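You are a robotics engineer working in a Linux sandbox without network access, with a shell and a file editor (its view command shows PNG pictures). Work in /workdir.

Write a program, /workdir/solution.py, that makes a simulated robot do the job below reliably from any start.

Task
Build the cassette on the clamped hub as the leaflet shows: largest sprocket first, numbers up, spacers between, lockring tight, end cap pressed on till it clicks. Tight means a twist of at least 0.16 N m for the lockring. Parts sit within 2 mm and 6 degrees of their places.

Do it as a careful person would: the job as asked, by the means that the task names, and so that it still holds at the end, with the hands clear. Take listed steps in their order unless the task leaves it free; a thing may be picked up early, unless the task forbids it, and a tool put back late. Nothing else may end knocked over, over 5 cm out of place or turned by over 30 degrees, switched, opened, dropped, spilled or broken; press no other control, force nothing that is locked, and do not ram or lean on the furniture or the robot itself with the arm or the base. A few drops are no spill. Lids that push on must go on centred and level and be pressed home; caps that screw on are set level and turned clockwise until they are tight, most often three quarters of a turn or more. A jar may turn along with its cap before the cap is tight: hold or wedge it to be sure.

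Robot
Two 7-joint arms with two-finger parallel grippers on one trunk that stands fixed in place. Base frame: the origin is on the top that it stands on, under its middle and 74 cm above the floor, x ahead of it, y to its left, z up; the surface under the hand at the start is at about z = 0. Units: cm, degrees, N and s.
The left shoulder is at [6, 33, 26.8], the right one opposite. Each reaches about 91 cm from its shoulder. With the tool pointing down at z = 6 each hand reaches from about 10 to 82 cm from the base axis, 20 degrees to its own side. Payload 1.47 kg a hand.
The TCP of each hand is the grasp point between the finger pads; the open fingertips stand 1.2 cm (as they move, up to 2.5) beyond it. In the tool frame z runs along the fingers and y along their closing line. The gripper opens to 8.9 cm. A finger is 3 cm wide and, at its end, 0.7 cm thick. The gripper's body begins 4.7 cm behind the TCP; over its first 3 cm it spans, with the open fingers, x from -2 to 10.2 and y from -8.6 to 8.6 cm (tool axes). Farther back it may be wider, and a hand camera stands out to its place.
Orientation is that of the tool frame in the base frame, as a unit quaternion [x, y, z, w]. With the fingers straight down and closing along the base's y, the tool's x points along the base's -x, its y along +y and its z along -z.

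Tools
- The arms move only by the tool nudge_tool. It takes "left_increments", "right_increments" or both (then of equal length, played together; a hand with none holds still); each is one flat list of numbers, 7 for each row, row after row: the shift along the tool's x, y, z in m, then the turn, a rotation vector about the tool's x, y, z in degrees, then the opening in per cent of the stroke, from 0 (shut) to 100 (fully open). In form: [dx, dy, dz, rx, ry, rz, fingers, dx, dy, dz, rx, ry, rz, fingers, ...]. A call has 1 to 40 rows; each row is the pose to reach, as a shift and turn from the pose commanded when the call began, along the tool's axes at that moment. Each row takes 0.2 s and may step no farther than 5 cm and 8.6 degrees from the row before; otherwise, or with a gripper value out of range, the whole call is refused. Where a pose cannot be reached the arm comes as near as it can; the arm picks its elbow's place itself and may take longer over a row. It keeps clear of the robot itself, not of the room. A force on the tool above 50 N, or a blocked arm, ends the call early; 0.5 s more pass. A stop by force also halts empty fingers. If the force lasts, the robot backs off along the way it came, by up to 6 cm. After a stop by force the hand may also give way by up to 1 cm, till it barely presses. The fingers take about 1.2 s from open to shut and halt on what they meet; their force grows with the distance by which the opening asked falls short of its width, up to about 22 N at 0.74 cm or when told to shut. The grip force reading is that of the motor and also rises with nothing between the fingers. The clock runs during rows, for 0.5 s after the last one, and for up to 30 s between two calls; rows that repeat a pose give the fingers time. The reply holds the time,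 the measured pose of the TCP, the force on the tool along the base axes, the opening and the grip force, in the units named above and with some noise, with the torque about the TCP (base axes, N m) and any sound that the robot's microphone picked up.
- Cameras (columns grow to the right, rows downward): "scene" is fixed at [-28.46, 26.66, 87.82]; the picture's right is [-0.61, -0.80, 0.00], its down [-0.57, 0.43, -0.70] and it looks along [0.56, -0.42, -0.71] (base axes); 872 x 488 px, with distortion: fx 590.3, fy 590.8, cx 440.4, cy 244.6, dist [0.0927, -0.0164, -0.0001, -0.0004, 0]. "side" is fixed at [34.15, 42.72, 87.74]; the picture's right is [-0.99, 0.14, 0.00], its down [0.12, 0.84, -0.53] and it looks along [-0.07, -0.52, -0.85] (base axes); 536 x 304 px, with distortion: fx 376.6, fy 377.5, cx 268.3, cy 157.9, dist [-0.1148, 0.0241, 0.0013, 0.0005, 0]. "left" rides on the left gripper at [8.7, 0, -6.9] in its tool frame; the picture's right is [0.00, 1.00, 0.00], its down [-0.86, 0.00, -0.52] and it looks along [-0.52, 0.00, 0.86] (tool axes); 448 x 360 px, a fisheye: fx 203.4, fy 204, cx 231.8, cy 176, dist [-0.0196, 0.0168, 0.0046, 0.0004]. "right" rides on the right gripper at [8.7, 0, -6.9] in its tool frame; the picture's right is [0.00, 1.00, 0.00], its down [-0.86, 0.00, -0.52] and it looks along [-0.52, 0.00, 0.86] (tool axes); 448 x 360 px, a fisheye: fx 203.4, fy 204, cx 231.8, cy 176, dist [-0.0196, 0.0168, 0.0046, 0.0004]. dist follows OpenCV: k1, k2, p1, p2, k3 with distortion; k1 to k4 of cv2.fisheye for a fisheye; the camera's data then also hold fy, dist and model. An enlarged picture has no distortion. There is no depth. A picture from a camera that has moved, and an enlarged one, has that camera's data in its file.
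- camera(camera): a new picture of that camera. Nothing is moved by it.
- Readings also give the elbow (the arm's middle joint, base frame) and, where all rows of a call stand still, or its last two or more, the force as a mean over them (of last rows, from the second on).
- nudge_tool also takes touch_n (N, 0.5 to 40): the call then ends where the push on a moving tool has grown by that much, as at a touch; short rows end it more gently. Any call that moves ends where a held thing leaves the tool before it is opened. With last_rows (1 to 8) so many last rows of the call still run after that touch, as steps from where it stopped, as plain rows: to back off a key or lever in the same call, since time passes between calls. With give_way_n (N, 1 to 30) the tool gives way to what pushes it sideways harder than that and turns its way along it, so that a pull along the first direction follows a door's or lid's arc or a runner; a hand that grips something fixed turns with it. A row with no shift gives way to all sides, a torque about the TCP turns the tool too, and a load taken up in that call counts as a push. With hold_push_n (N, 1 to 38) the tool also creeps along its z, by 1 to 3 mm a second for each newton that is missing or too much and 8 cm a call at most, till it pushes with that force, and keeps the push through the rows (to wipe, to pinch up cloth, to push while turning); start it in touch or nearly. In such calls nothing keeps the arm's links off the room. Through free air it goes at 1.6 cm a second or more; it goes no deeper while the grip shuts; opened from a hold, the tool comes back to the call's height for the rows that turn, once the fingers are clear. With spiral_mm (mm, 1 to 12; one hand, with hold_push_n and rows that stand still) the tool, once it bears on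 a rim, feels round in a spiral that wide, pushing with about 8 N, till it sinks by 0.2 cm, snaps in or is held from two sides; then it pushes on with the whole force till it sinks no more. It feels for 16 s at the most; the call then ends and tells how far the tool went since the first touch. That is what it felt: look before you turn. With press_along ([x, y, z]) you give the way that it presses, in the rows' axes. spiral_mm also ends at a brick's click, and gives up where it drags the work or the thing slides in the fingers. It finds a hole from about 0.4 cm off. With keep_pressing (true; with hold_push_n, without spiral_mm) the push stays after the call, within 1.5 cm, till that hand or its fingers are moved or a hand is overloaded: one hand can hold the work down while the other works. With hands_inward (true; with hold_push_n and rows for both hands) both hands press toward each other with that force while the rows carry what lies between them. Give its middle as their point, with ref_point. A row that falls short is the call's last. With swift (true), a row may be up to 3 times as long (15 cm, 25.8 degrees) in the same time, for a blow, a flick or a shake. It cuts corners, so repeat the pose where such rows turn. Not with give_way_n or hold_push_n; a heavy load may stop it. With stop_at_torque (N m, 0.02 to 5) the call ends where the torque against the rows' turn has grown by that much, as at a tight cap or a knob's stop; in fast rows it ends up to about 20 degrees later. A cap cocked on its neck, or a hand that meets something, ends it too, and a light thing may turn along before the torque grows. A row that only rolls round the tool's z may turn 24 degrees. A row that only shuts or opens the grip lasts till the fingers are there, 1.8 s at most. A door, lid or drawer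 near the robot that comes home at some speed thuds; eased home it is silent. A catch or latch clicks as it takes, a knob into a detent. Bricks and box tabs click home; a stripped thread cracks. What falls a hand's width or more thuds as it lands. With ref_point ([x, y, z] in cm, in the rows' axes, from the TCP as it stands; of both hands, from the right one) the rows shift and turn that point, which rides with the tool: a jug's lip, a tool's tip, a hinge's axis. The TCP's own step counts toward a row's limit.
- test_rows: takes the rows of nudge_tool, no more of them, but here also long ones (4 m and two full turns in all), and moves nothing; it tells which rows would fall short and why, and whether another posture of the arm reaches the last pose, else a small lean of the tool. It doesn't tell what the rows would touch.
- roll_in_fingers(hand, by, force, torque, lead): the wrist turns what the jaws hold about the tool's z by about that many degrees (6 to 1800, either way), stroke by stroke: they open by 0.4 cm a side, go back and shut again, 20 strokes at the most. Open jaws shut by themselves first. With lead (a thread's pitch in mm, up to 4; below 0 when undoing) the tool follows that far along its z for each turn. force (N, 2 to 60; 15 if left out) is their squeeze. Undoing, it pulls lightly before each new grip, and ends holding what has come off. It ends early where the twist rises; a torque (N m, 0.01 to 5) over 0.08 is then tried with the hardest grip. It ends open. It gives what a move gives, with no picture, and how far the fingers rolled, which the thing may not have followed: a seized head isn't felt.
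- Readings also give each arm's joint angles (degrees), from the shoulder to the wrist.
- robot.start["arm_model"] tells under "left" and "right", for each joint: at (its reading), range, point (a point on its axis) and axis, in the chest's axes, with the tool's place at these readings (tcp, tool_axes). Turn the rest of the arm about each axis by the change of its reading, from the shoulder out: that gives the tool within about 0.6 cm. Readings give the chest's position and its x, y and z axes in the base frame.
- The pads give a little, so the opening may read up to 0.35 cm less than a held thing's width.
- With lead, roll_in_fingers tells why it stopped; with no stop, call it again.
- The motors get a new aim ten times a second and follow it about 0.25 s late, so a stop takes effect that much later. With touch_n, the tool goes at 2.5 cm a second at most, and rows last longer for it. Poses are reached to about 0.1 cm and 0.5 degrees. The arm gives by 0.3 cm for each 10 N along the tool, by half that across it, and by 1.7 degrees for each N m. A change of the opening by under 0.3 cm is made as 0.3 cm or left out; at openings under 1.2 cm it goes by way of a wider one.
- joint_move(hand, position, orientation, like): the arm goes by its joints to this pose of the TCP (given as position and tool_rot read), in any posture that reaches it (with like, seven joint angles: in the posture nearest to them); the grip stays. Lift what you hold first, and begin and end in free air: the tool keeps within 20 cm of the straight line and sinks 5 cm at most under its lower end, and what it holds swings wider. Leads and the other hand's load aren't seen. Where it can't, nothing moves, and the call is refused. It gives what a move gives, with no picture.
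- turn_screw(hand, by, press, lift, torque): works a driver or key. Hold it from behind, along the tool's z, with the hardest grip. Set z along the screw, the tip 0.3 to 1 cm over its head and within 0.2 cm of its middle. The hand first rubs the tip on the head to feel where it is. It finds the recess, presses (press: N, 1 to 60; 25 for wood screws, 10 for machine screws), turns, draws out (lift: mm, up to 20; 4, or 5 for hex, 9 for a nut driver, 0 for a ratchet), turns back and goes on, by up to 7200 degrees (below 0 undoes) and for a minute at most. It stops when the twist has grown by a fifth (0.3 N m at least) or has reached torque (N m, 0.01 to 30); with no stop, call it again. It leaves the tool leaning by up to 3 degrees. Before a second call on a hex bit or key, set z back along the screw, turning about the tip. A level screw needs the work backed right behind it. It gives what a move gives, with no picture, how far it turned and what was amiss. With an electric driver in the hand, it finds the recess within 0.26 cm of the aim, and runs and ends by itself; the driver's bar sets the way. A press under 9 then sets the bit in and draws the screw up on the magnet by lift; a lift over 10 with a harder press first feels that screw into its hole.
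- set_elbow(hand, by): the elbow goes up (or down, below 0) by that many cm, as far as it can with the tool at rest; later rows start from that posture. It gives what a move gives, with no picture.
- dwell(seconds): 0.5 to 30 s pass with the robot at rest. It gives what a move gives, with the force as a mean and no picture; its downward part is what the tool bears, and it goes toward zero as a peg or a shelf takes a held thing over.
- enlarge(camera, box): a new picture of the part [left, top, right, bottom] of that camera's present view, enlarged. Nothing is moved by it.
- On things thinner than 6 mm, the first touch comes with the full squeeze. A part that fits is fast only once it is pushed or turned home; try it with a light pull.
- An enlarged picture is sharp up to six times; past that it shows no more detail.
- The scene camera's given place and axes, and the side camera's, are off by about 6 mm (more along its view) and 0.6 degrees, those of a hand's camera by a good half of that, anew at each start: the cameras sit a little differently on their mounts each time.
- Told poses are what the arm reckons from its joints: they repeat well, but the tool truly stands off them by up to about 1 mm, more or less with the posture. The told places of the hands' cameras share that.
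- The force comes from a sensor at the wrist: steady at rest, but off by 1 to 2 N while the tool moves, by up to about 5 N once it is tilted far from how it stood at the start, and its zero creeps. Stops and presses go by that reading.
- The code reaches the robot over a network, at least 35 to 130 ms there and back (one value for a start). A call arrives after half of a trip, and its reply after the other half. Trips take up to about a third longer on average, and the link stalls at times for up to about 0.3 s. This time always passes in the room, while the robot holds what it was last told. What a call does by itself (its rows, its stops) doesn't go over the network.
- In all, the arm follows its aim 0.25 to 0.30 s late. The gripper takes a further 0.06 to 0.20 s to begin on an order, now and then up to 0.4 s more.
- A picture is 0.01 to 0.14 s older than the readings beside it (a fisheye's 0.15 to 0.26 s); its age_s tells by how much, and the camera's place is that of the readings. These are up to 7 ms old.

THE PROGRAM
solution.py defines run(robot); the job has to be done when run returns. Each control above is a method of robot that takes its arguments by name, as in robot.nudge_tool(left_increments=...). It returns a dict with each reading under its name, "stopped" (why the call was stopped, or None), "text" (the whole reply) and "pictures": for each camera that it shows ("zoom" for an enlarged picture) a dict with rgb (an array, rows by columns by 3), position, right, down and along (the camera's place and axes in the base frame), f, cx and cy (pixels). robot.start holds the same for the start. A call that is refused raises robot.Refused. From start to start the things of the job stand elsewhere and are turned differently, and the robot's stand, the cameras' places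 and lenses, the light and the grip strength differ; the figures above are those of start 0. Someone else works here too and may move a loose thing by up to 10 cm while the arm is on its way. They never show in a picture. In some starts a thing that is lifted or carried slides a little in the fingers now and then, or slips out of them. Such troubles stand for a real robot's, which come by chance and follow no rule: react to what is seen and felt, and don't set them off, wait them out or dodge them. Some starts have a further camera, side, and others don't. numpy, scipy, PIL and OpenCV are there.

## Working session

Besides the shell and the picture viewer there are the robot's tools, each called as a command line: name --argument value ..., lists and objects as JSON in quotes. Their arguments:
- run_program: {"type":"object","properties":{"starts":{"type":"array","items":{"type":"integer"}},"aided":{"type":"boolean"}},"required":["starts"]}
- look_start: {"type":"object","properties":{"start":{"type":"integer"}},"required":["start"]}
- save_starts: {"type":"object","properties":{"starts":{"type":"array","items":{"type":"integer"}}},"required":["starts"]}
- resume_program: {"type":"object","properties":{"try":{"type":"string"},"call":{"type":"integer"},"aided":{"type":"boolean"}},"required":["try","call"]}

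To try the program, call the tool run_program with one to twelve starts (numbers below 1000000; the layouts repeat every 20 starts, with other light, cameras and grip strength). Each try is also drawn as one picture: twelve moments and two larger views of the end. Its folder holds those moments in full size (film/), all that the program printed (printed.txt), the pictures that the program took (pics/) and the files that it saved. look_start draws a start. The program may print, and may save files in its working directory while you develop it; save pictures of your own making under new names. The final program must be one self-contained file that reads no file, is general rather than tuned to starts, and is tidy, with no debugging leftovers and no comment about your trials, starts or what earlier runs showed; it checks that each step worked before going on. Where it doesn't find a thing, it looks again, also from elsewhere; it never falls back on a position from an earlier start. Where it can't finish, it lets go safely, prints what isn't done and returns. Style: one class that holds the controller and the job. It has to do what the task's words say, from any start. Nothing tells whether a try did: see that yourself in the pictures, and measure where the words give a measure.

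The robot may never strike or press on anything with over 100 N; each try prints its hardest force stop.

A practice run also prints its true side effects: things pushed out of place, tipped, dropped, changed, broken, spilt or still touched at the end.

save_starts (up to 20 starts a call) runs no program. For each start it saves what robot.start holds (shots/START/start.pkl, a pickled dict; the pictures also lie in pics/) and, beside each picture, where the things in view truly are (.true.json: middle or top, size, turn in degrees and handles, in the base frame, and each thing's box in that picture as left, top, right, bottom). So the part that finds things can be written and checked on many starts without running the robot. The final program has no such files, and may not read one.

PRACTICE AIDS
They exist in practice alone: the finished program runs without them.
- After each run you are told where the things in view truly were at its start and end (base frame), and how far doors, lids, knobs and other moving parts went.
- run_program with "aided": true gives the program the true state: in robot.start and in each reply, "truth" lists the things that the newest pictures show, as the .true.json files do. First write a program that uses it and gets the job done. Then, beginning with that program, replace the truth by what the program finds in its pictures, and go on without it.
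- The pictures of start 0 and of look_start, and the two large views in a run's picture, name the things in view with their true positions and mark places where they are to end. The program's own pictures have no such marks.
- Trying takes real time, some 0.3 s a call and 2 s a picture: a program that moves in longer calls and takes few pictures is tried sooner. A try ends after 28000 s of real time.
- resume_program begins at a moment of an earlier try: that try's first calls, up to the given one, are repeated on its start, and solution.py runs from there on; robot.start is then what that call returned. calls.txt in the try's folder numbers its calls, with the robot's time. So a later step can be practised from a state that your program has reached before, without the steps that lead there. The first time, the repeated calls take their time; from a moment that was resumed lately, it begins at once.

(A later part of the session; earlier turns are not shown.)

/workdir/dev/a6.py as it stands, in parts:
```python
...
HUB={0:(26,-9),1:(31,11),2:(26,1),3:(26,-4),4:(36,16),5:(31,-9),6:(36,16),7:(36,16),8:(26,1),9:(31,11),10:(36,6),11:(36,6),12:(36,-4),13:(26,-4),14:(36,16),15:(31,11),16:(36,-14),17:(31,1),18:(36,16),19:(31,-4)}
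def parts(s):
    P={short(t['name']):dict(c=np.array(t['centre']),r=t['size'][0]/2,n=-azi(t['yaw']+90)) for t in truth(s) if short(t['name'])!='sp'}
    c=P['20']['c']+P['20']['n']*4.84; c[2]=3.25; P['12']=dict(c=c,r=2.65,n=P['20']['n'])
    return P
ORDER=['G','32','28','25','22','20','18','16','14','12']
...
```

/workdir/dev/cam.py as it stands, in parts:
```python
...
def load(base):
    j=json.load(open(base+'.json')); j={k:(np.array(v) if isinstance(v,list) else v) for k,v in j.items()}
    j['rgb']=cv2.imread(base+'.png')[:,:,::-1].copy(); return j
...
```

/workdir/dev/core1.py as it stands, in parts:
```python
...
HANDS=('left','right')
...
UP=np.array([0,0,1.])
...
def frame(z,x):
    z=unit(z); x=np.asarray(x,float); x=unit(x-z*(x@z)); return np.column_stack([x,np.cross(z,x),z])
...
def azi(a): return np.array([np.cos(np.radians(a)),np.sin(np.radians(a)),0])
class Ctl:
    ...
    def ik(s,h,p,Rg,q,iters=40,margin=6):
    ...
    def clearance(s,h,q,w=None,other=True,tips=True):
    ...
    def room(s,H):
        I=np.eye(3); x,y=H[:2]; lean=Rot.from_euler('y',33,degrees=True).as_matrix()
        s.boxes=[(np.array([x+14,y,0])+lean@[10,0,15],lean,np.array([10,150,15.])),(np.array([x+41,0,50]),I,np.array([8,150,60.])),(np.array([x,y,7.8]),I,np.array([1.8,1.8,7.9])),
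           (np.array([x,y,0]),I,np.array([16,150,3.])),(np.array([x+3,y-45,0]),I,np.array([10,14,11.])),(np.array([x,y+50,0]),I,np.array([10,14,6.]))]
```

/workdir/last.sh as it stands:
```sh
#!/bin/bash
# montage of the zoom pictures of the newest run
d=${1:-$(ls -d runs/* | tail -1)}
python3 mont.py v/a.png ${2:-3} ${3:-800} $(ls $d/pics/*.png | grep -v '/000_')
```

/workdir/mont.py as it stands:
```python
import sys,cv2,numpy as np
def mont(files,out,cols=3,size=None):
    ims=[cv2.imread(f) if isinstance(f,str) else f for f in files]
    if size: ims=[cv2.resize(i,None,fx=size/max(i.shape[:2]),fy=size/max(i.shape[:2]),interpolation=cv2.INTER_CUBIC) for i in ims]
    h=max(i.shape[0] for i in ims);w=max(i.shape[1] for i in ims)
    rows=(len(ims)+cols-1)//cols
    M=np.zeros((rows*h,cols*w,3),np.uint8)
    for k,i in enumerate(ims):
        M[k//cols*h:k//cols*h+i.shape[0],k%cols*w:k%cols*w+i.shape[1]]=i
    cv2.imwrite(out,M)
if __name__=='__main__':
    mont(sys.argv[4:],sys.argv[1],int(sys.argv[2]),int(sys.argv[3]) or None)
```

resume_program --try "011_start0" --call 35 --aided true

```text
start 0: the program ran to its end; ended at 74 s after 10 calls; force stops 0; side effects: cog is still touched; picture: runs/013_start0/film.png
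truly, at the start (base frame, cm): spoke guard middle [35.2, -34.0, 7.7], turned -90.0 degrees; shiny thirty-two-tooth sprocket middle [37.6, 15.8, 7.3], turned -90.0 degrees; sprocket spacer middle [12.4, 4.3, 2.7], turned -90.0 degrees; shiny twenty-eight-tooth sprocket middle [30.3, -34.0, 6.5], turned -90.0 degrees; sprocket spacer middle [11.9, -20.6, 2.7], turned -93.0 degrees; shiny twenty-five-tooth sprocket middle [27.9, 15.8, 5.9], turned -90.0 degrees; sprocket spacer middle [18.8, 4.2, 2.7], turned -90.0 degrees; shiny twenty-two-tooth sprocket middle [32.7, 15.8, 5.3], turned -90.0 degrees; sprocket spacer middle [18.3, -20.9, 2.7], turned -93.0 degrees; shiny twenty-tooth sprocket middle [20.6, -34.0, 4.9], turned -90.0 degrees; sprocket spacer middle [25.2, 4.2, 2.7], turned -90.0 degrees; shiny eighteen-tooth sprocket middle [23.1, 15.7, 4.5], turned -90.0 degrees; sprocket spacer middle [24.7, -21.2, 2.7], turned -93.0 degrees; shiny sixteen-tooth sprocket middle [25.4, -34.0, 4.1], turned -90.0 degrees; sprocket spacer middle [31.6, 4.2, 2.7], turned -90.0 degrees; shiny fourteen-tooth sprocket middle [18.2, 15.7, 3.7], turned -90.0 degrees
truly, at the end (base frame, cm): spoke guard middle [25.8, -9.0, 10.4], turned 9.0 degrees; shiny thirty-two-tooth sprocket middle [25.9, -9.0, 15.2], turned 70.0 degrees; sprocket spacer middle [12.4, 4.3, 2.7], turned -90.0 degrees; shiny twenty-eight-tooth sprocket middle [30.3, -34.0, 6.5], turned -90.0 degrees; sprocket spacer middle [11.9, -20.6, 2.7], turned -93.0 degrees; shiny twenty-five-tooth sprocket middle [27.9, 15.8, 5.9], turned -90.0 degrees; sprocket spacer middle [18.8, 4.2, 2.7], turned -90.0 degrees; shiny twenty-two-tooth sprocket middle [32.7, 15.8, 5.3], turned -90.0 degrees; sprocket spacer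 middle [18.3, -20.9, 2.7], turned -93.0 degrees; shiny twenty-tooth sprocket middle [20.7, -34.0, 4.9], turned -90.0 degrees; sprocket spacer middle [25.2, 4.2, 2.7], turned -90.0 degrees; shiny eighteen-tooth sprocket middle [23.1, 15.7, 4.5], turned -90.0 degrees; sprocket spacer middle [24.7, -21.2, 2.7], turned -93.0 degrees; shiny sixteen-tooth sprocket middle [25.4, -34.0, 4.1], turned -90.0 degrees; sprocket spacer middle [31.6, 4.2, 2.7], turned -90.0 degrees; shiny fourteen-tooth sprocket middle [18.2, 15.7, 3.7], turned -90.0 degrees
move left [19.5  -5.47 15.17] err [ 0.09 -0.04  0.03] 0.25 None F [-0.9, -0.5, 4.2] M [0.43, 0.73, 0.03] J [13.0, 78.7, 69.4, 163.6, -173.1, 143.6, -151.6] t 69.9
   T G [25.8, -9.0, 10.4] 9.0 0 [10.3, 10.5]
   T 32 [25.9, -9.0, 15.2] 70.0 0 [15.1, 15.3]
move left [19.59 -5.51 14.6 ] err [-0.02  0.01  0.58] 0.34 None F [-0.9, -0.6, 4.2] M [0.44, 0.73, 0.03] J [13.0, 78.7, 69.3, 163.6, -173.1, 143.6, -151.6] t 71.0
   T G [25.8, -9.0, 10.4] 9.0 0 [10.3, 10.5]
   T 32 [25.9, -9.0, 15.2] 70.0 0 [15.0, 15.3]
move left [19.59 -5.51 14.2 ] err [-0.01  0.01  0.98] 0.34 None F [-0.7, -0.6, 4.3] M [0.43, 0.73, 0.03] J [13.0, 78.7, 69.3, 163.6, -173.1, 143.6, -151.6] t 72.2
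   T G [25.8, -9.0, 10.4] 9.0 0 [10.3, 10.5]
   T 32 [25.9, -9.0, 15.2] 70.0 0 [15.0, 15.3]
move left [19.59 -5.51 13.6 ] err [-0.02  0.01  1.58] 0.34 None F [-1.0, -0.6, 4.2] M [0.43, 0.72, 0.04] J [13.0, 78.7, 69.3, 163.6, -173.1, 143.6, -151.6] t 73.3
   T G [25.8, -9.0, 10.4] 9.0 0 [10.3, 10.5]
   T 32 [25.9, -9.0, 15.2] 70.0 0 [15.0, 15.3]
move left [19.59 -5.51 11.  ] err [-0.02  0.01  4.18] 0.34 None F [-0.9, -0.6, 4.2] M [0.43, 0.73, 0.03] J [13.0, 78.7, 69.3, 163.6, -173.1, 143.6, -151.6] t 74.2
   T G [25.8, -9.0, 10.4] 9.0 0 [10.3, 10.5]
   T 32 [25.9, -9.0, 15.2] 70.0 0 [15.0, 15.3]
t: 74.2
left_position: [19.57, -5.5, 15.18]
left_tool_rot: [0.612, 0.352, 0.356, 0.612]
left_ft_force: [-0.9, -0.6, 4.2]
left_moment: [0.43, 0.73, 0.03]
left_gripper_width: 0.14
left_gripper_force: 18.3
left_joint angles: [13.0, 78.7, 69.3, 163.6, -173.1, 143.6, -151.6]
left_elbow: [33.2, 21.68, 30.7]
left hand out of reach, approached as far as the arm can: row 1 (row 1: the arm would meet the robot's body; short by 0.4 cm and 0.0 degrees)
right_position: [22.83, -6.51, 22.99]
right_tool_rot: [0.906, -0.329, 0.251, 0.09]
right_ft_force: [-0.8, 0.6, -1.3]
right_moment: [-0.12, -0.2, 0.04]
right_gripper_width: 8.89
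right_gripper_force: 0.1
right_joint angles: [-1.5, -59.6, 63.6, 140.4, 20.5, 74.5, 80.2]
right_elbow: [-18.0, -27.71, 43.61]
left joints allow a turn about the tool's z of: [0.0, -10.0]
chest position: [-0.01, -0.0, 26.8]
chest axes: [[1.0, 0.0, 0.0], [0.0, 1.0, 0.0], [0.0, 0.0, 1.0]]
```

```bash
cd /workdir; ./last.sh "" 3 500
```

```text
(no output)
```

View /workdir/v/a.png

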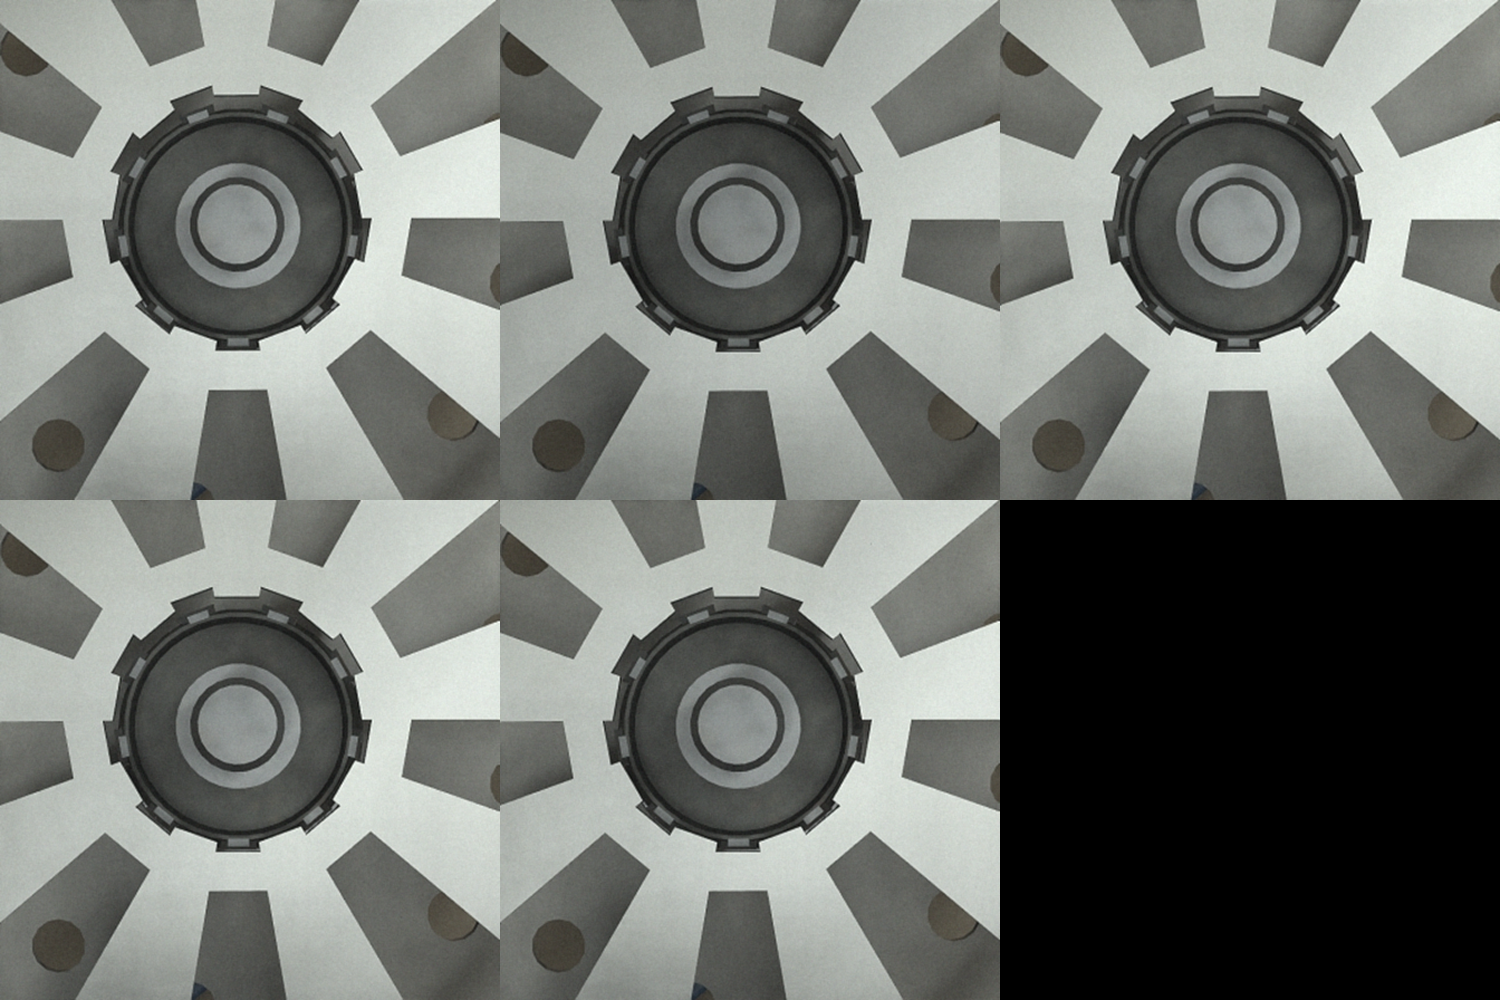

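```bash
cd /workdir/dev; cat > a8.py <<'EOF'
from a6 import *
PARK=np.array([-35,-40,0,115,0,105,0.])
def evalu(c,h,H,a,g,L,zl,n=60):
    def P(a,z,back=0):
        zz=-azi(a); return H+[0,0,z]-zz*(L+back),frame(zz,np.cross(g*UP,zz))
    q=c.rng.uniform([-150,-70,-120,40,-170,0,-170],[150,90,120,170,170,150,170],(n,7))
    q,ok=c.ik(h,*P(a,15),q); q=q[ok]
    if not len(q): return None
    cl=np.full(len(q),99.);lim=cl.copy();sw=np.zeros(len(q));ok=np.ones(len(q),bool);A=c.arm[h]['rng']
    for pose in (P(a,20),P(a+6,15),P(a-6,15),P(a,zl),P(a,zl,3)):
        q2,o=c.ik(h,*pose,q,10,margin=0); ok&=o
        cl=np.minimum(cl,c.clearance(h,q2,w=.8,other=PARK,tips=False)); lim=np.minimum(lim,np.minimum(q2-A[:,0],A[:,1]-q2).min(1)); sw=np.maximum(sw,np.abs(q2-q).max(1))
    pen=40*np.maximum(0,3-cl)+8*np.maximum(0,18-lim)+8*np.maximum(0,sw-12)+1e4*~ok
    k=pen.argmin(); return pen[k],cl[k],lim[k],sw[k],q[k]
if __name__=='__main__':
  st=pickle.load(open(f'shots/0/start.pkl','rb'));c=Ctl(None,st)
  print(c.clearance('left',[13.0, 78.7, 69.3, 163.6, -173.1, 143.6, -151.6],w=.2,other=np.array([-1.5, -59.6, 63.6, 140.4, 20.5, 74.5, 80.2]),tips=False))
  for s in (0,3,2,5,17,1,16,12,10,4):
    st=pickle.load(open(f'shots/{s}/start.pkl','rb'));c=Ctl(None,st);H=np.array([*HUB[s],0.]);c.room(H);P=parts(s)
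    for k,name in ((1,'32'),(9,'12')):
        c.discs=[(P[n]['c'],P[n]['n'],P[n]['r']) for n in ORDER[k+1:]]
        p=P[name]; L=p['r']-min(2,p['r']-1.95)+2.45
        for h in HANDS:
          for g in (1,-1):
            out=f'{s} {HUB[s]} {name} {h:5} {g:2}:'
            for a in range(60,301,10):
                r=evalu(c,h,H,a,g,L,11.3+.43*k)
                if r and r[0]<60: out+=f' {a}:{r[0]:.0f}'
            print(out)
EOF
time python3 a8.py
```

```text
[-0.50226887]
0 (26, -9) 32 left   1:
0 (26, -9) 32 left  -1:
0 (26, -9) 32 right  1:
0 (26, -9) 32 right -1:
0 (26, -9) 12 left   1: 70:0 80:0 90:37
0 (26, -9) 12 left  -1: 70:0 80:3 90:40
0 (26, -9) 12 right  1: 70:22 80:3 90:0 100:43
0 (26, -9) 12 right -1: 70:22 80:3 90:0 100:39
3 (26, -4) 32 left   1:
3 (26, -4) 32 left  -1:
3 (26, -4) 32 right  1:
3 (26, -4) 32 right -1:
3 (26, -4) 12 left   1: 70:0 80:9
3 (26, -4) 12 left  -1: 70:0 80:9
3 (26, -4) 12 right  1:
3 (26, -4) 12 right -1:
2 (26, 1) 32 left   1:
2 (26, 1) 32 left  -1:
2 (26, 1) 32 right  1:
2 (26, 1) 32 right -1:
2 (26, 1) 12 left   1: 70:0 80:32
2 (26, 1) 12 left  -1: 70:0 80:32
2 (26, 1) 12 right  1:
2 (26, 1) 12 right -1:
5 (31, -9) 32 left   1:
5 (31, -9) 32 left  -1:
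5 (31, -9) 32 right  1:
5 (31, -9) 32 right -1:
5 (31, -9) 12 left   1: 70:0 80:0 90:0 100:27
5 (31, -9) 12 left  -1: 70:0 80:0 90:2 100:21
5 (31, -9) 12 right  1: 80:21 90:0 100:0 140:50
5 (31, -9) 12 right -1: 80:21 90:0 100:0 140:44
17 (31, 1) 32 left   1:
17 (31, 1) 32 left  -1:
17 (31, 1) 32 right  1:
17 (31, 1) 32 right -1:
17 (31, 1) 12 left   1: 70:0 80:0 90:35
17 (31, 1) 12 left  -1: 70:0 80:0 90:44
17 (31, 1) 12 right  1:
17 (31, 1) 12 right -1:
1 (31, 11) 32 left   1:
1 (31, 11) 32 left  -1:
1 (31, 11) 32 right  1:
1 (31, 11) 32 right -1:
1 (31, 11) 12 left   1: 70:0 80:0 90:12
1 (31, 11) 12 left  -1: 70:0 80:0 90:16
1 (31, 11) 12 right  1:
1 (31, 11) 12 right -1:
16 (36, -14) 32 left   1: 140:53
16 (36, -14) 32 left  -1: 140:53 180:60
16 (36, -14) 32 right  1: 130:12 140:53
16 (36, -14) 32 right -1: 120:50 130:0 140:53
16 (36, -14) 12 left   1: 70:0 80:0 90:0 100:0 110:0 140:23
16 (36, -14) 12 left  -1: 70:0 80:0 90:0 100:0 110:0 120:57 140:20
16 (36, -14) 12 right  1: 70:27 80:0 90:0 100:0 110:0 120:0 130:0 140:20
16 (36, -14) 12 right -1: 70:27 80:0 90:0 100:0 110:0 120:0 130:0 140:20
12 (36, -4) 32 left   1:
12 (36, -4) 32 left  -1:
12 (36, -4) 32 right  1:
12 (36, -4) 32 right -1:
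12 (36, -4) 12 left   1: 70:0 80:0 90:0 100:6 110:11 150:53
12 (36, -4) 12 left  -1: 70:0 80:0 90:0 100:6 110:33 150:48
12 (36, -4) 12 right  1: 100:17 110:39 150:53
12 (36, -4) 12 right -1: 100:18 110:45 150:52
10 (36, 6) 32 left   1: 70:39
10 (36, 6) 32 left  -1:
10 (36, 6) 32 right  1:
10 (36, 6) 32 right -1:
10 (36, 6) 12 left   1: 70:0 80:0 90:0 100:37 210:18
10 (36, 6) 12 left  -1: 70:0 80:0 90:0 100:35 210:18
10 (36, 6) 12 right  1: 170:50 210:35
10 (36, 6) 12 right -1: 210:28
4 (36, 16) 32 left   1: 230:0 240:17
4 (36, 16) 32 left  -1: 230:36 240:49
4 (36, 16) 32 right  1:
4 (36, 16) 32 right -1:
4 (36, 16) 12 left   1: 70:0 80:0 90:0 100:4 220:36 230:0 240:3
4 (36, 16) 12 left  -1: 70:0 80:0 90:0 100:3 220:36 230:0 240:3
4 (36, 16) 12 right  1: 190:20 220:36
4 (36, 16) 12 right -1: 190:13 220:36
real	0m49.014s
user	0m48.895s
sys	0m0.125s
```

```bash
cd /workdir/dev; cat > a9.py <<'EOF'
from a8 import *
for s in (0,2,17,1,10):
    st=pickle.load(open(f'shots/{s}/start.pkl','rb'));c=Ctl(None,st);H=np.array([*HUB[s],0.]);c.room(H);P=parts(s)
    for k,name in ((1,'32'),(4,'22')):
        c.discs=[(P[n]['c'],P[n]['n'],P[n]['r']) for n in ORDER[k+1:]]
        p=P[name]; L=p['r']-min(2,p['r']-1.95)+2.45
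        for h in HANDS:
          for g in (1,-1):
            out=f'{s} {HUB[s]} {name} {h:5} {g:2}:'
            for a in range(60,301,10):
                r=evalu(c,h,H,a,g,L,13.3)
                if r and r[0]<140 and r[1]>0.3: out+=f' {a}:({r[1]:.1f},{r[2]:.0f},{r[3]:.0f})'
            print(out)
EOF
time python3 a9.py
```

```text
0 (26, -9) 32 left   1: 190:(0.5,55,8)
0 (26, -9) 32 left  -1: 190:(0.5,43,8) 200:(0.6,19,9)
0 (26, -9) 32 right  1: 190:(1.0,17,12)
0 (26, -9) 32 right -1:
0 (26, -9) 22 left   1: 70:(4.0,30,10) 80:(3.2,22,12) 90:(1.4,14,14) 110:(2.4,12,13) 120:(1.2,15,14)
0 (26, -9) 22 left  -1: 70:(4.0,25,10) 80:(3.2,22,12) 90:(1.4,14,14) 130:(2.1,8,13)
0 (26, -9) 22 right  1: 70:(4.0,32,18) 80:(3.2,39,14) 90:(1.4,41,12) 100:(0.9,21,10) 140:(0.4,54,8)
0 (26, -9) 22 right -1: 70:(4.0,32,18) 80:(3.2,39,14) 90:(1.4,42,12) 100:(0.9,21,10) 140:(0.3,26,8)
2 (26, 1) 32 left   1:
2 (26, 1) 32 left  -1:
2 (26, 1) 32 right  1:
2 (26, 1) 32 right -1:
2 (26, 1) 22 left   1: 70:(4.0,25,11) 80:(2.5,16,14)
2 (26, 1) 22 left  -1: 70:(4.0,23,11) 80:(2.5,16,14)
2 (26, 1) 22 right  1:
2 (26, 1) 22 right -1:
17 (31, 1) 32 left   1: 70:(1.4,32,10)
17 (31, 1) 32 left  -1: 70:(0.9,33,11)
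17 (31, 1) 32 right  1:
17 (31, 1) 32 right -1:
17 (31, 1) 22 left   1: 70:(4.0,34,10) 80:(3.2,24,11) 90:(3.0,16,14)
17 (31, 1) 22 left  -1: 70:(4.0,33,12) 80:(3.2,24,11) 90:(3.0,15,17)
17 (31, 1) 22 right  1:
17 (31, 1) 22 right -1:
1 (31, 11) 32 left   1: 70:(0.7,40,9) 220:(1.4,50,8)
1 (31, 11) 32 left  -1: 70:(0.7,21,11) 220:(1.5,50,8)
1 (31, 11) 32 right  1: 230:(3.3,7,16) 240:(1.8,12,14)
1 (31, 11) 32 right -1: 230:(3.4,7,16) 240:(1.1,14,13)
1 (31, 11) 22 left   1: 70:(4.0,36,10) 80:(3.2,27,12) 90:(3.0,18,13) 220:(1.6,48,9) 230:(1.2,51,8) 240:(1.4,46,7)
1 (31, 11) 22 left  -1: 70:(4.0,35,10) 80:(3.2,27,11) 90:(3.0,18,13) 220:(1.6,48,8) 230:(1.3,28,8) 240:(1.4,48,7)
1 (31, 11) 22 right  1: 220:(1.1,18,14) 230:(3.6,7,15)
1 (31, 11) 22 right -1: 220:(1.3,18,15) 230:(3.8,6,14) 240:(1.1,13,12)
10 (36, 6) 32 left   1: 70:(3.0,30,7) 80:(1.3,32,10) 210:(0.5,50,8)
10 (36, 6) 32 left  -1: 70:(2.1,42,8) 80:(1.0,32,10) 210:(0.9,49,8)
10 (36, 6) 32 right  1: 170:(0.8,19,8) 210:(1.9,14,14) 220:(4.6,9,16) 230:(2.6,8,17) 240:(1.8,15,13)
10 (36, 6) 32 right -1: 170:(0.7,20,8) 210:(2.0,14,15) 220:(4.6,9,16)
10 (36, 6) 22 left   1: 70:(4.0,44,9) 80:(3.2,34,12) 90:(3.0,20,11) 100:(3.2,15,14) 210:(2.5,47,8) 240:(0.5,50,8)
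10 (36, 6) 22 left  -1: 70:(4.0,43,9) 80:(3.2,33,10) 90:(3.0,24,12) 100:(3.2,15,14) 110:(0.9,13,10) 210:(2.5,47,8) 240:(0.5,64,7)
10 (36, 6) 22 right  1: 170:(1.6,21,7) 210:(2.5,17,14) 220:(4.6,11,15) 230:(1.6,14,13) 240:(2.9,15,18)
10 (36, 6) 22 right -1: 170:(0.9,24,7) 210:(2.5,17,13) 220:(4.6,12,16) 240:(2.9,14,21)
real	0m24.132s
user	0m24.252s
sys	0m0.040s
```

```bash
cd /workdir/dev; cat > a9.py <<'EOF'
from a6 import *
PARK=np.array([-35,-40,0,115,0,105,0.])
def evalu(c,h,H,a,g,L,zl,tau,n=40):
    def P(a,z,back=0):
        t=np.radians(tau); zz=-azi(a)*np.cos(t)-UP*np.sin(t); nn=UP*np.cos(t)-azi(a)*np.sin(t); return H+[0,0,z]-zz*(L+back),frame(zz,np.cross(g*nn,zz))
    q=c.rng.uniform([-150,-70,-120,40,-170,0,-170],[150,90,120,170,170,150,170],(n,7))
    q,ok=c.ik(h,*P(a,15),q); q=q[ok]
    if not len(q): return None
    cl=np.full(len(q),99.);lim=cl.copy();sw=np.zeros(len(q));ok=np.ones(len(q),bool);A=c.arm[h]['rng']
    for pose in (P(a,20),P(a+6,15),P(a-6,15),P(a,zl),P(a,zl,3)):
        q2,o=c.ik(h,*pose,q,10,margin=0); ok&=o
        cl=np.minimum(cl,c.clearance(h,q2,w=.8,other=PARK,tips=False)); lim=np.minimum(lim,np.minimum(q2-A[:,0],A[:,1]-q2).min(1)); sw=np.maximum(sw,np.abs(q2-q).max(1))
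    pen=40*np.maximum(0,3-cl)+8*np.maximum(0,18-lim)+8*np.maximum(0,sw-12)+1e4*~ok
    k=pen.argmin(); return pen[k],cl[k],lim[k],sw[k],q[k]
for s in (0,2,17,1,10,4,16):
    st=pickle.load(open(f'shots/{s}/start.pkl','rb'));c=Ctl(None,st);H=np.array([*HUB[s],0.]);c.room(H);P=parts(s)
    c.boxes=c.boxes[:2]+c.boxes[3:]
    for k,name in ((1,'32'),(3,'25')):
        c.discs=[(P[n]['c'],P[n]['n'],P[n]['r']) for n in ORDER[k+1:]]
        for h in HANDS:
          for g in (1,-1):
            out=f'{s} {HUB[s]} {name} {h:5} {g:2}:'
            for a in list(range(50,121,10))+list(range(240,311,10)):
                r=evalu(c,h,H,a,g,5,13.6,8)
                if r and r[0]<100 and r[1]>0.3: out+=f' {a}:({r[1]:.1f},{r[2]:.0f},{r[3]:.0f})'
            print(out)
EOF
time python3 a9.py
```

```text
0 (26, -9) 32 left   1: 60:(2.6,36,10) 70:(3.1,28,10) 80:(2.0,20,12) 90:(1.8,19,17) 100:(3.9,15,16)
0 (26, -9) 32 left  -1: 60:(2.6,36,10) 70:(3.1,28,11) 80:(2.0,20,12) 90:(1.8,14,13) 100:(3.1,8,14)
0 (26, -9) 32 right  1: 60:(2.6,35,15) 70:(3.1,40,14) 80:(2.0,41,12) 90:(1.8,29,10) 100:(1.1,22,9) 290:(1.9,22,12) 300:(2.6,31,10)
0 (26, -9) 32 right -1: 60:(2.6,36,15) 70:(3.1,39,14) 80:(2.0,46,12) 90:(1.8,26,10) 100:(1.1,23,9) 290:(1.9,22,12) 300:(2.6,31,9)
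0 (26, -9) 25 left   1: 60:(2.6,36,10) 70:(3.1,23,12) 80:(3.2,20,11) 90:(3.5,15,18) 100:(4.4,15,16)
0 (26, -9) 25 left  -1: 60:(2.6,35,10) 70:(3.1,28,10) 80:(3.2,20,12) 90:(3.2,14,13) 100:(4.4,11,12)
0 (26, -9) 25 right  1: 60:(2.6,36,15) 70:(3.1,39,14) 80:(3.2,44,12) 90:(3.3,27,10) 100:(0.9,30,9) 280:(2.0,15,12) 290:(2.7,22,12) 300:(2.6,31,9)
0 (26, -9) 25 right -1: 60:(2.6,35,15) 70:(3.1,40,14) 80:(3.2,40,12) 90:(4.7,27,10) 100:(1.1,27,9) 280:(2.3,13,13) 290:(2.7,22,15) 300:(2.6,31,9)
2 (26, 1) 32 left   1: 60:(2.6,27,12) 70:(2.4,22,12)
2 (26, 1) 32 left  -1: 60:(2.6,31,9) 70:(2.4,22,11)
2 (26, 1) 32 right  1: 290:(1.9,23,12) 300:(2.6,32,12)
2 (26, 1) 32 right -1: 290:(1.9,23,11) 300:(2.6,32,10)
2 (26, 1) 25 left   1: 60:(2.6,26,11) 70:(2.8,22,11) 80:(2.1,13,13)
2 (26, 1) 25 left  -1: 60:(2.6,31,9) 70:(2.8,22,12)
2 (26, 1) 25 right  1: 280:(2.4,14,13) 290:(2.7,23,11) 300:(2.6,32,10)
2 (26, 1) 25 right -1: 280:(2.5,14,13) 290:(2.7,23,12) 300:(2.6,28,12)
17 (31, 1) 32 left   1: 60:(2.6,38,9) 70:(4.2,31,10) 80:(2.7,22,11)
17 (31, 1) 32 left  -1: 60:(2.6,34,9) 70:(4.2,22,9) 80:(2.7,22,11) 100:(1.0,21,11)
17 (31, 1) 32 right  1: 280:(1.0,23,12) 290:(2.7,32,9) 300:(2.6,39,9)
17 (31, 1) 32 right -1: 280:(1.0,17,11) 290:(2.7,32,9) 300:(2.6,39,9)
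17 (31, 1) 25 left   1: 60:(2.6,38,9) 70:(3.2,27,11) 80:(2.7,22,11) 90:(2.4,13,13) 100:(0.9,21,11)
17 (31, 1) 25 left  -1: 60:(2.6,38,9) 70:(4.2,31,10) 80:(2.7,22,11) 90:(2.0,17,9) 100:(3.4,19,12)
17 (31, 1) 25 right  1: 270:(2.4,17,17) 280:(2.5,23,11) 290:(2.7,32,9) 300:(2.6,37,8)
17 (31, 1) 25 right -1: 270:(2.4,14,13) 280:(2.5,23,11) 290:(2.7,32,10) 300:(2.6,38,9)
1 (31, 11) 32 left   1: 60:(2.6,38,9) 70:(3.6,33,9) 80:(2.6,23,10) 90:(1.5,14,13) 240:(1.4,40,6) 250:(2.4,22,7) 260:(2.5,42,8) 270:(2.2,46,10) 290:(1.6,41,14) 300:(2.6,33,18)
1 (31, 11) 32 left  -1: 60:(2.6,38,9) 70:(3.6,35,11) 80:(2.6,23,11) 90:(1.5,14,13) 100:(2.2,14,11) 240:(1.4,45,6) 250:(1.8,35,7) 260:(2.5,46,8) 270:(2.2,54,10) 290:(1.6,42,14) 300:(2.6,34,18)
1 (31, 11) 32 right  1: 250:(3.5,6,13) 260:(2.5,18,12) 270:(2.2,24,11) 290:(1.6,37,11) 300:(2.6,43,8)
1 (31, 11) 32 right -1: 260:(2.5,18,12) 270:(2.2,24,12) 290:(1.6,37,11) 300:(2.6,20,8)
1 (31, 11) 25 left   1: 60:(2.6,38,9) 70:(3.6,27,10) 80:(2.6,23,11) 90:(2.7,14,13) 240:(1.5,60,6) 250:(2.2,19,7) 260:(2.5,42,8) 270:(2.4,29,10) 280:(2.5,37,12) 290:(2.7,40,14) 300:(2.6,34,18)
1 (31, 11) 25 left  -1: 60:(2.6,39,9) 70:(3.6,33,12) 80:(2.6,23,12) 90:(2.8,14,13) 240:(1.5,60,6) 250:(1.5,42,7) 260:(2.5,46,8) 270:(2.4,39,10) 280:(2.5,20,12) 290:(2.7,40,14) 300:(2.6,32,18)
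1 (31, 11) 25 right  1: 260:(2.5,18,12) 270:(2.4,24,12) 280:(2.5,31,11) 290:(2.7,38,9) 300:(2.6,43,8)
1 (31, 11) 25 right -1: 260:(2.5,24,12) 270:(2.4,24,12) 280:(2.5,30,10) 290:(2.7,38,8) 300:(2.6,47,8)
10 (36, 6) 32 left   1: 60:(2.6,47,7) 70:(5.4,41,10) 80:(4.1,31,9) 90:(2.7,22,12) 250:(2.7,28,8) 260:(2.5,23,11) 270:(2.4,33,18)
10 (36, 6) 32 left  -1: 60:(2.6,40,7) 70:(4.6,40,8) 80:(4.1,31,9) 90:(2.7,22,12) 100:(1.7,19,9) 250:(2.8,24,8) 260:(2.5,24,11) 270:(2.4,39,18)
10 (36, 6) 32 right  1: 250:(3.5,20,15) 260:(2.5,20,12) 270:(2.4,21,11) 280:(1.0,34,9) 290:(1.2,43,8) 300:(2.6,39,7)
10 (36, 6) 32 right -1: 250:(2.3,18,11) 260:(2.5,20,12) 270:(2.4,26,11) 280:(1.0,34,9) 290:(1.2,43,8) 300:(2.6,51,7)
10 (36, 6) 25 left   1: 60:(2.6,47,7) 70:(5.4,37,9) 80:(4.1,31,9) 90:(2.7,22,12) 100:(2.3,13,13) 250:(2.8,26,8) 260:(2.5,22,11) 270:(2.4,35,18)
10 (36, 6) 25 left  -1: 60:(2.6,39,7) 70:(5.4,41,9) 80:(4.1,31,11) 90:(2.7,22,12) 100:(2.1,13,14) 250:(2.5,33,8) 260:(2.5,31,11) 270:(2.4,34,18)
10 (36, 6) 25 right  1: 250:(3.5,14,13) 260:(2.5,20,11) 270:(2.4,27,11) 280:(2.5,34,10) 290:(2.7,43,8) 300:(2.6,36,7)
10 (36, 6) 25 right -1: 250:(3.5,14,13) 260:(2.5,20,12) 270:(2.4,21,11) 280:(2.5,34,9) 290:(2.7,43,8) 300:(2.6,25,7)
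4 (36, 16) 32 left   1: 60:(2.6,50,6) 70:(3.9,42,8) 80:(2.8,33,12) 90:(1.6,26,11) 100:(2.6,17,12) 240:(5.9,39,7) 250:(3.5,36,6) 260:(2.5,56,7) 270:(2.4,44,8) 280:(1.0,19,10) 290:(0.7,41,12) 300:(2.6,39,16)
4 (36, 16) 32 left  -1: 60:(2.6,38,6) 70:(3.9,47,8) 80:(2.8,33,11) 90:(1.6,26,10) 100:(2.6,17,12) 240:(5.1,47,7) 250:(3.5,44,6) 260:(2.5,53,7) 270:(2.4,25,8) 280:(1.0,27,10) 290:(0.7,19,12) 300:(2.6,40,16)
4 (36, 16) 32 right  1: 250:(3.5,9,12) 260:(2.5,25,11) 270:(2.4,38,11) 280:(1.0,44,8) 290:(0.7,45,8) 300:(2.6,36,8)
4 (36, 16) 32 right -1: 250:(3.5,8,10) 260:(2.5,25,11) 270:(2.4,36,10) 280:(1.0,45,11) 290:(0.7,50,8) 300:(2.6,60,8)
4 (36, 16) 25 left   1: 60:(2.6,50,6) 70:(3.9,42,8) 80:(2.8,33,12) 90:(3.9,20,9) 100:(3.8,17,12) 240:(5.9,51,7) 250:(3.5,52,7) 260:(2.5,56,7) 270:(2.4,26,8) 280:(2.5,35,10) 290:(2.7,45,12) 300:(2.6,40,16)
4 (36, 16) 25 left  -1: 60:(2.6,33,7) 70:(3.9,46,9) 80:(2.8,33,11) 90:(3.9,26,10) 100:(4.2,17,12) 240:(5.9,45,7) 250:(3.5,63,6) 260:(2.5,54,7) 270:(2.4,45,8) 280:(2.5,35,10) 290:(2.7,47,12) 300:(2.6,39,16)
4 (36, 16) 25 right  1: 250:(3.5,7,12) 260:(2.5,25,11) 270:(2.4,37,9) 280:(2.5,44,10) 290:(2.7,48,9) 300:(2.6,36,8)
4 (36, 16) 25 right -1: 250:(3.5,9,12) 260:(2.5,22,11) 270:(2.4,38,10) 280:(2.5,44,9) 290:(2.7,52,7) 300:(2.6,61,8)
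16 (36, -14) 32 left   1: 60:(2.6,59,8) 70:(3.9,50,7) 80:(2.8,39,9) 90:(1.6,34,10) 100:(2.6,27,11) 110:(4.7,9,12)
16 (36, -14) 32 left  -1: 60:(2.6,43,7) 70:(3.9,48,8) 80:(2.8,38,9) 90:(1.6,29,12) 100:(2.6,28,11) 110:(4.5,9,12)
16 (36, -14) 32 right  1: 60:(2.6,34,22) 70:(3.9,45,14) 80:(2.8,32,11) 90:(1.6,27,9) 100:(2.6,61,7) 110:(4.7,39,6) 120:(4.6,55,7) 250:(3.2,18,10) 260:(1.4,15,12) 280:(2.3,30,11) 290:(2.7,44,8) 300:(2.6,38,6)
16 (36, -14) 32 right -1: 60:(2.6,30,22) 70:(3.9,27,14) 80:(2.8,22,11) 90:(1.6,23,9) 100:(2.6,34,8) 110:(4.5,44,6) 120:(5.9,58,7) 260:(1.4,15,13) 280:(2.3,30,12) 290:(2.7,44,8) 300:(2.6,50,6)
16 (36, -14) 25 left   1: 60:(2.6,56,8) 70:(3.9,46,11) 80:(2.8,40,10) 90:(3.9,36,11) 100:(4.5,29,11) 110:(4.7,11,13)
16 (36, -14) 25 left  -1: 60:(2.6,43,7) 70:(3.9,48,7) 80:(2.8,40,10) 90:(3.9,34,11) 100:(4.5,29,12) 110:(5.0,9,12)
16 (36, -14) 25 right  1: 60:(2.6,34,22) 70:(3.9,44,14) 80:(2.8,27,11) 90:(3.0,49,9) 100:(4.5,42,8) 110:(3.4,47,6) 120:(6.0,53,7) 260:(2.5,15,13) 270:(2.4,25,10) 280:(2.5,34,9) 290:(2.7,44,8) 300:(2.6,40,7)
16 (36, -14) 25 right -1: 60:(2.6,34,22) 70:(3.9,41,14) 80:(2.8,24,11) 90:(3.9,30,9) 100:(4.5,53,7) 110:(5.0,46,6) 120:(5.9,58,7) 250:(2.3,16,11) 260:(2.5,15,12) 270:(2.4,25,11) 280:(2.5,34,9) 290:(2.7,44,9) 300:(2.6,49,6)
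real	0m16.782s
user	0m16.867s
sys	0m0.044s
```

```bash
cd /workdir; for d in runs/00[2-8]*; do echo $d $(ls $d/pics/*.png | wc -l); done; python3 mont.py v/a.png 6 330 $(ls runs/00[2-5]*/pics/*.png | grep -v /000_ | head -30); ls runs/00[2-5]*/pics/*.png | grep -v /000_ | head -30 | tr '\n' ' '
```

```text
runs/002_start0 13
runs/003_start0 12
runs/004_start0 4
runs/005_start0 5
runs/006_start0 11
runs/007_start0 4
runs/008_start0 6
runs/002_start0/pics/001_zoom.png runs/002_start0/pics/002_zoom.png runs/002_start0/pics/003_zoom.png runs/002_start0/pics/004_zoom.png runs/002_start0/pics/005_zoom.png runs/002_start0/pics/006_zoom.png runs/002_start0/pics/007_zoom.png runs/002_start0/pics/008_zoom.png runs/002_start0/pics/009_zoom.png runs/003_start0/pics/002_zoom.png runs/003_start0/pics/004_zoom.png runs/003_start0/pics/009_zoom.png runs/003_start0/pics/015_zoom.png runs/003_start0/pics/018_zoom.png runs/003_start0/pics/019_zoom.png runs/003_start0/pics/023_zoom.png runs/003_start0/pics/024_zoom.png runs/005_start0/pics/005_zoom.png 
```

View /workdir/v/a.png

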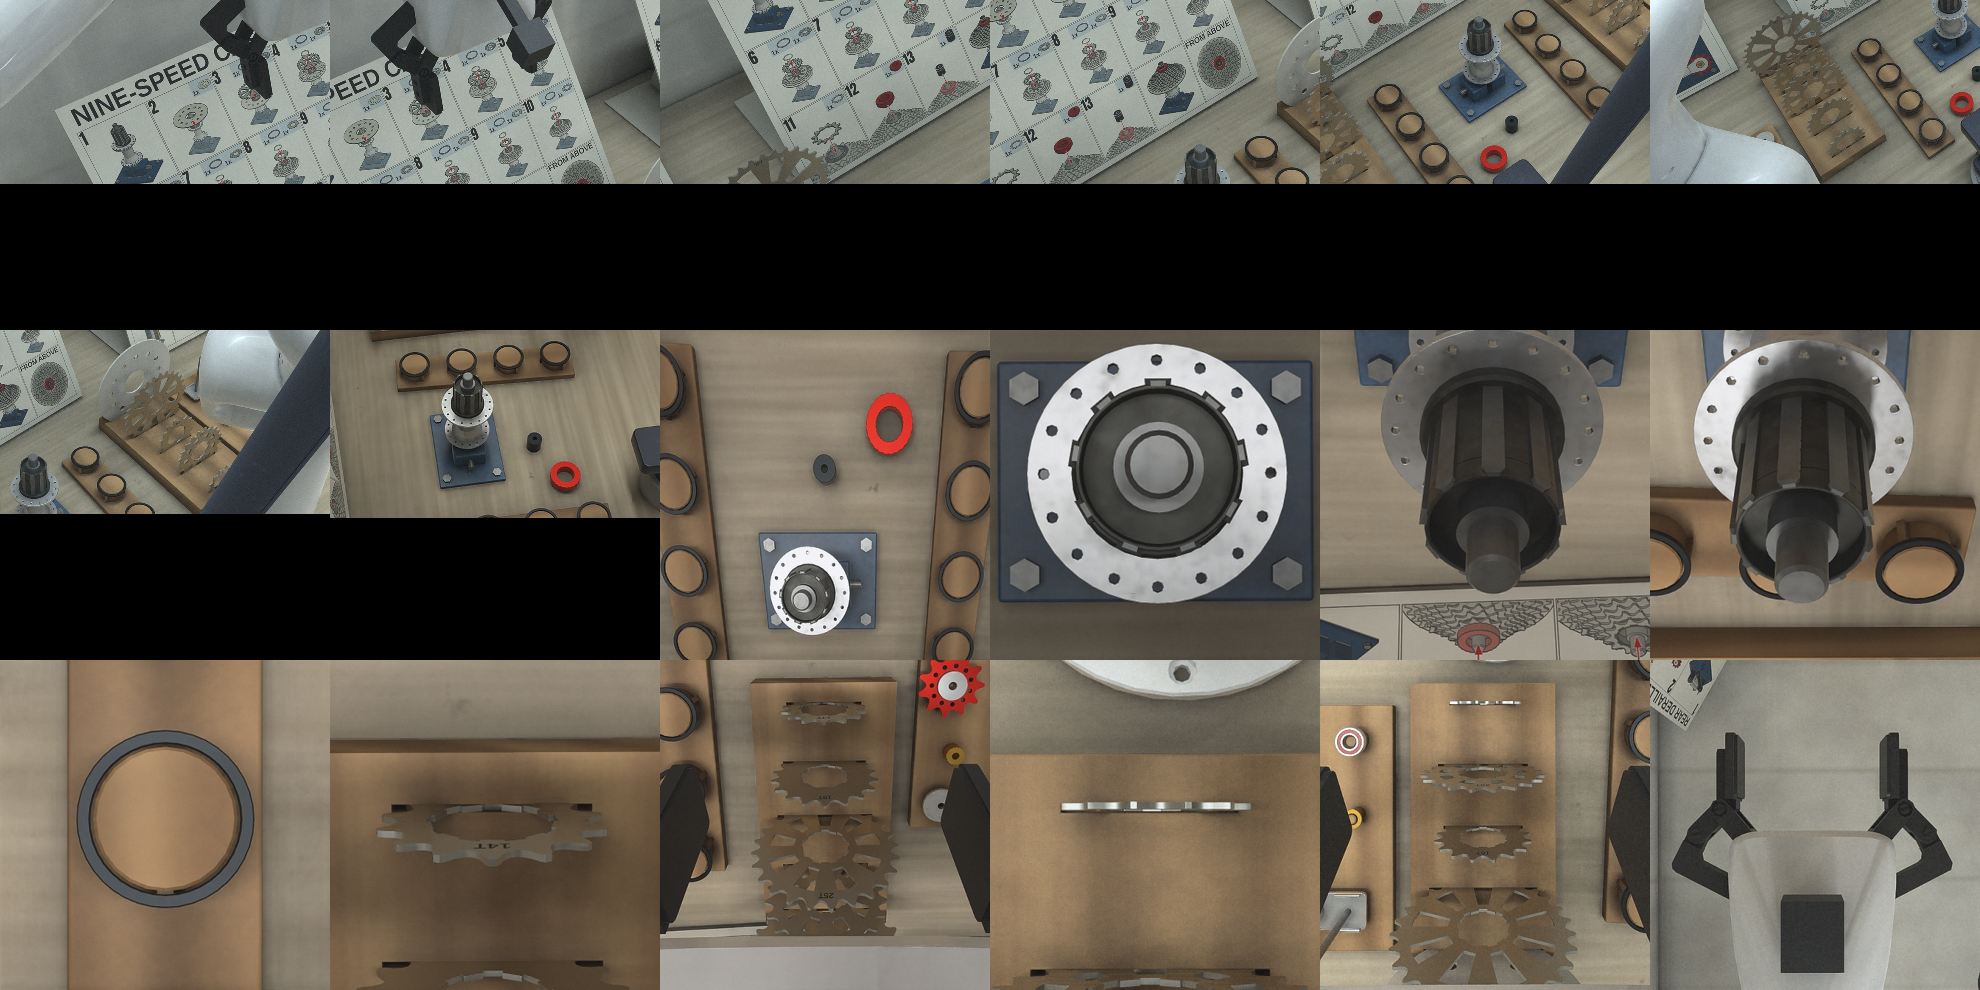

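```bash
cd /workdir; python3 mont.py v/a.png 2 950 runs/003*/pics/019_zoom.png runs/003*/pics/024_zoom.png; python3 -c "
import json
for k in ('019','024'): print(json.load(open(f'runs/003_start0/pics/{k}_zoom.json')))"
```

```text
{'position': [12.33, 15.73, 25.72], 'right': [0.0058, 1.0, 0.0049], 'down': [0.966, -0.0068, 0.2584], 'along': [0.2584, 0.0033, -0.966], 'f': 450.4, 'cx': 223.1, 'cy': 67.3, 'age_s': 0.222}
{'position': [15.87, -33.97, 28.3], 'right': [-0.0014, 1.0, -0.0016], 'down': [1.0, 0.0014, 0.0005], 'along': [0.0005, -0.0016, -1.0], 'f': 450.4, 'cx': 223.1, 'cy': 67.3, 'age_s': 0.189}
```

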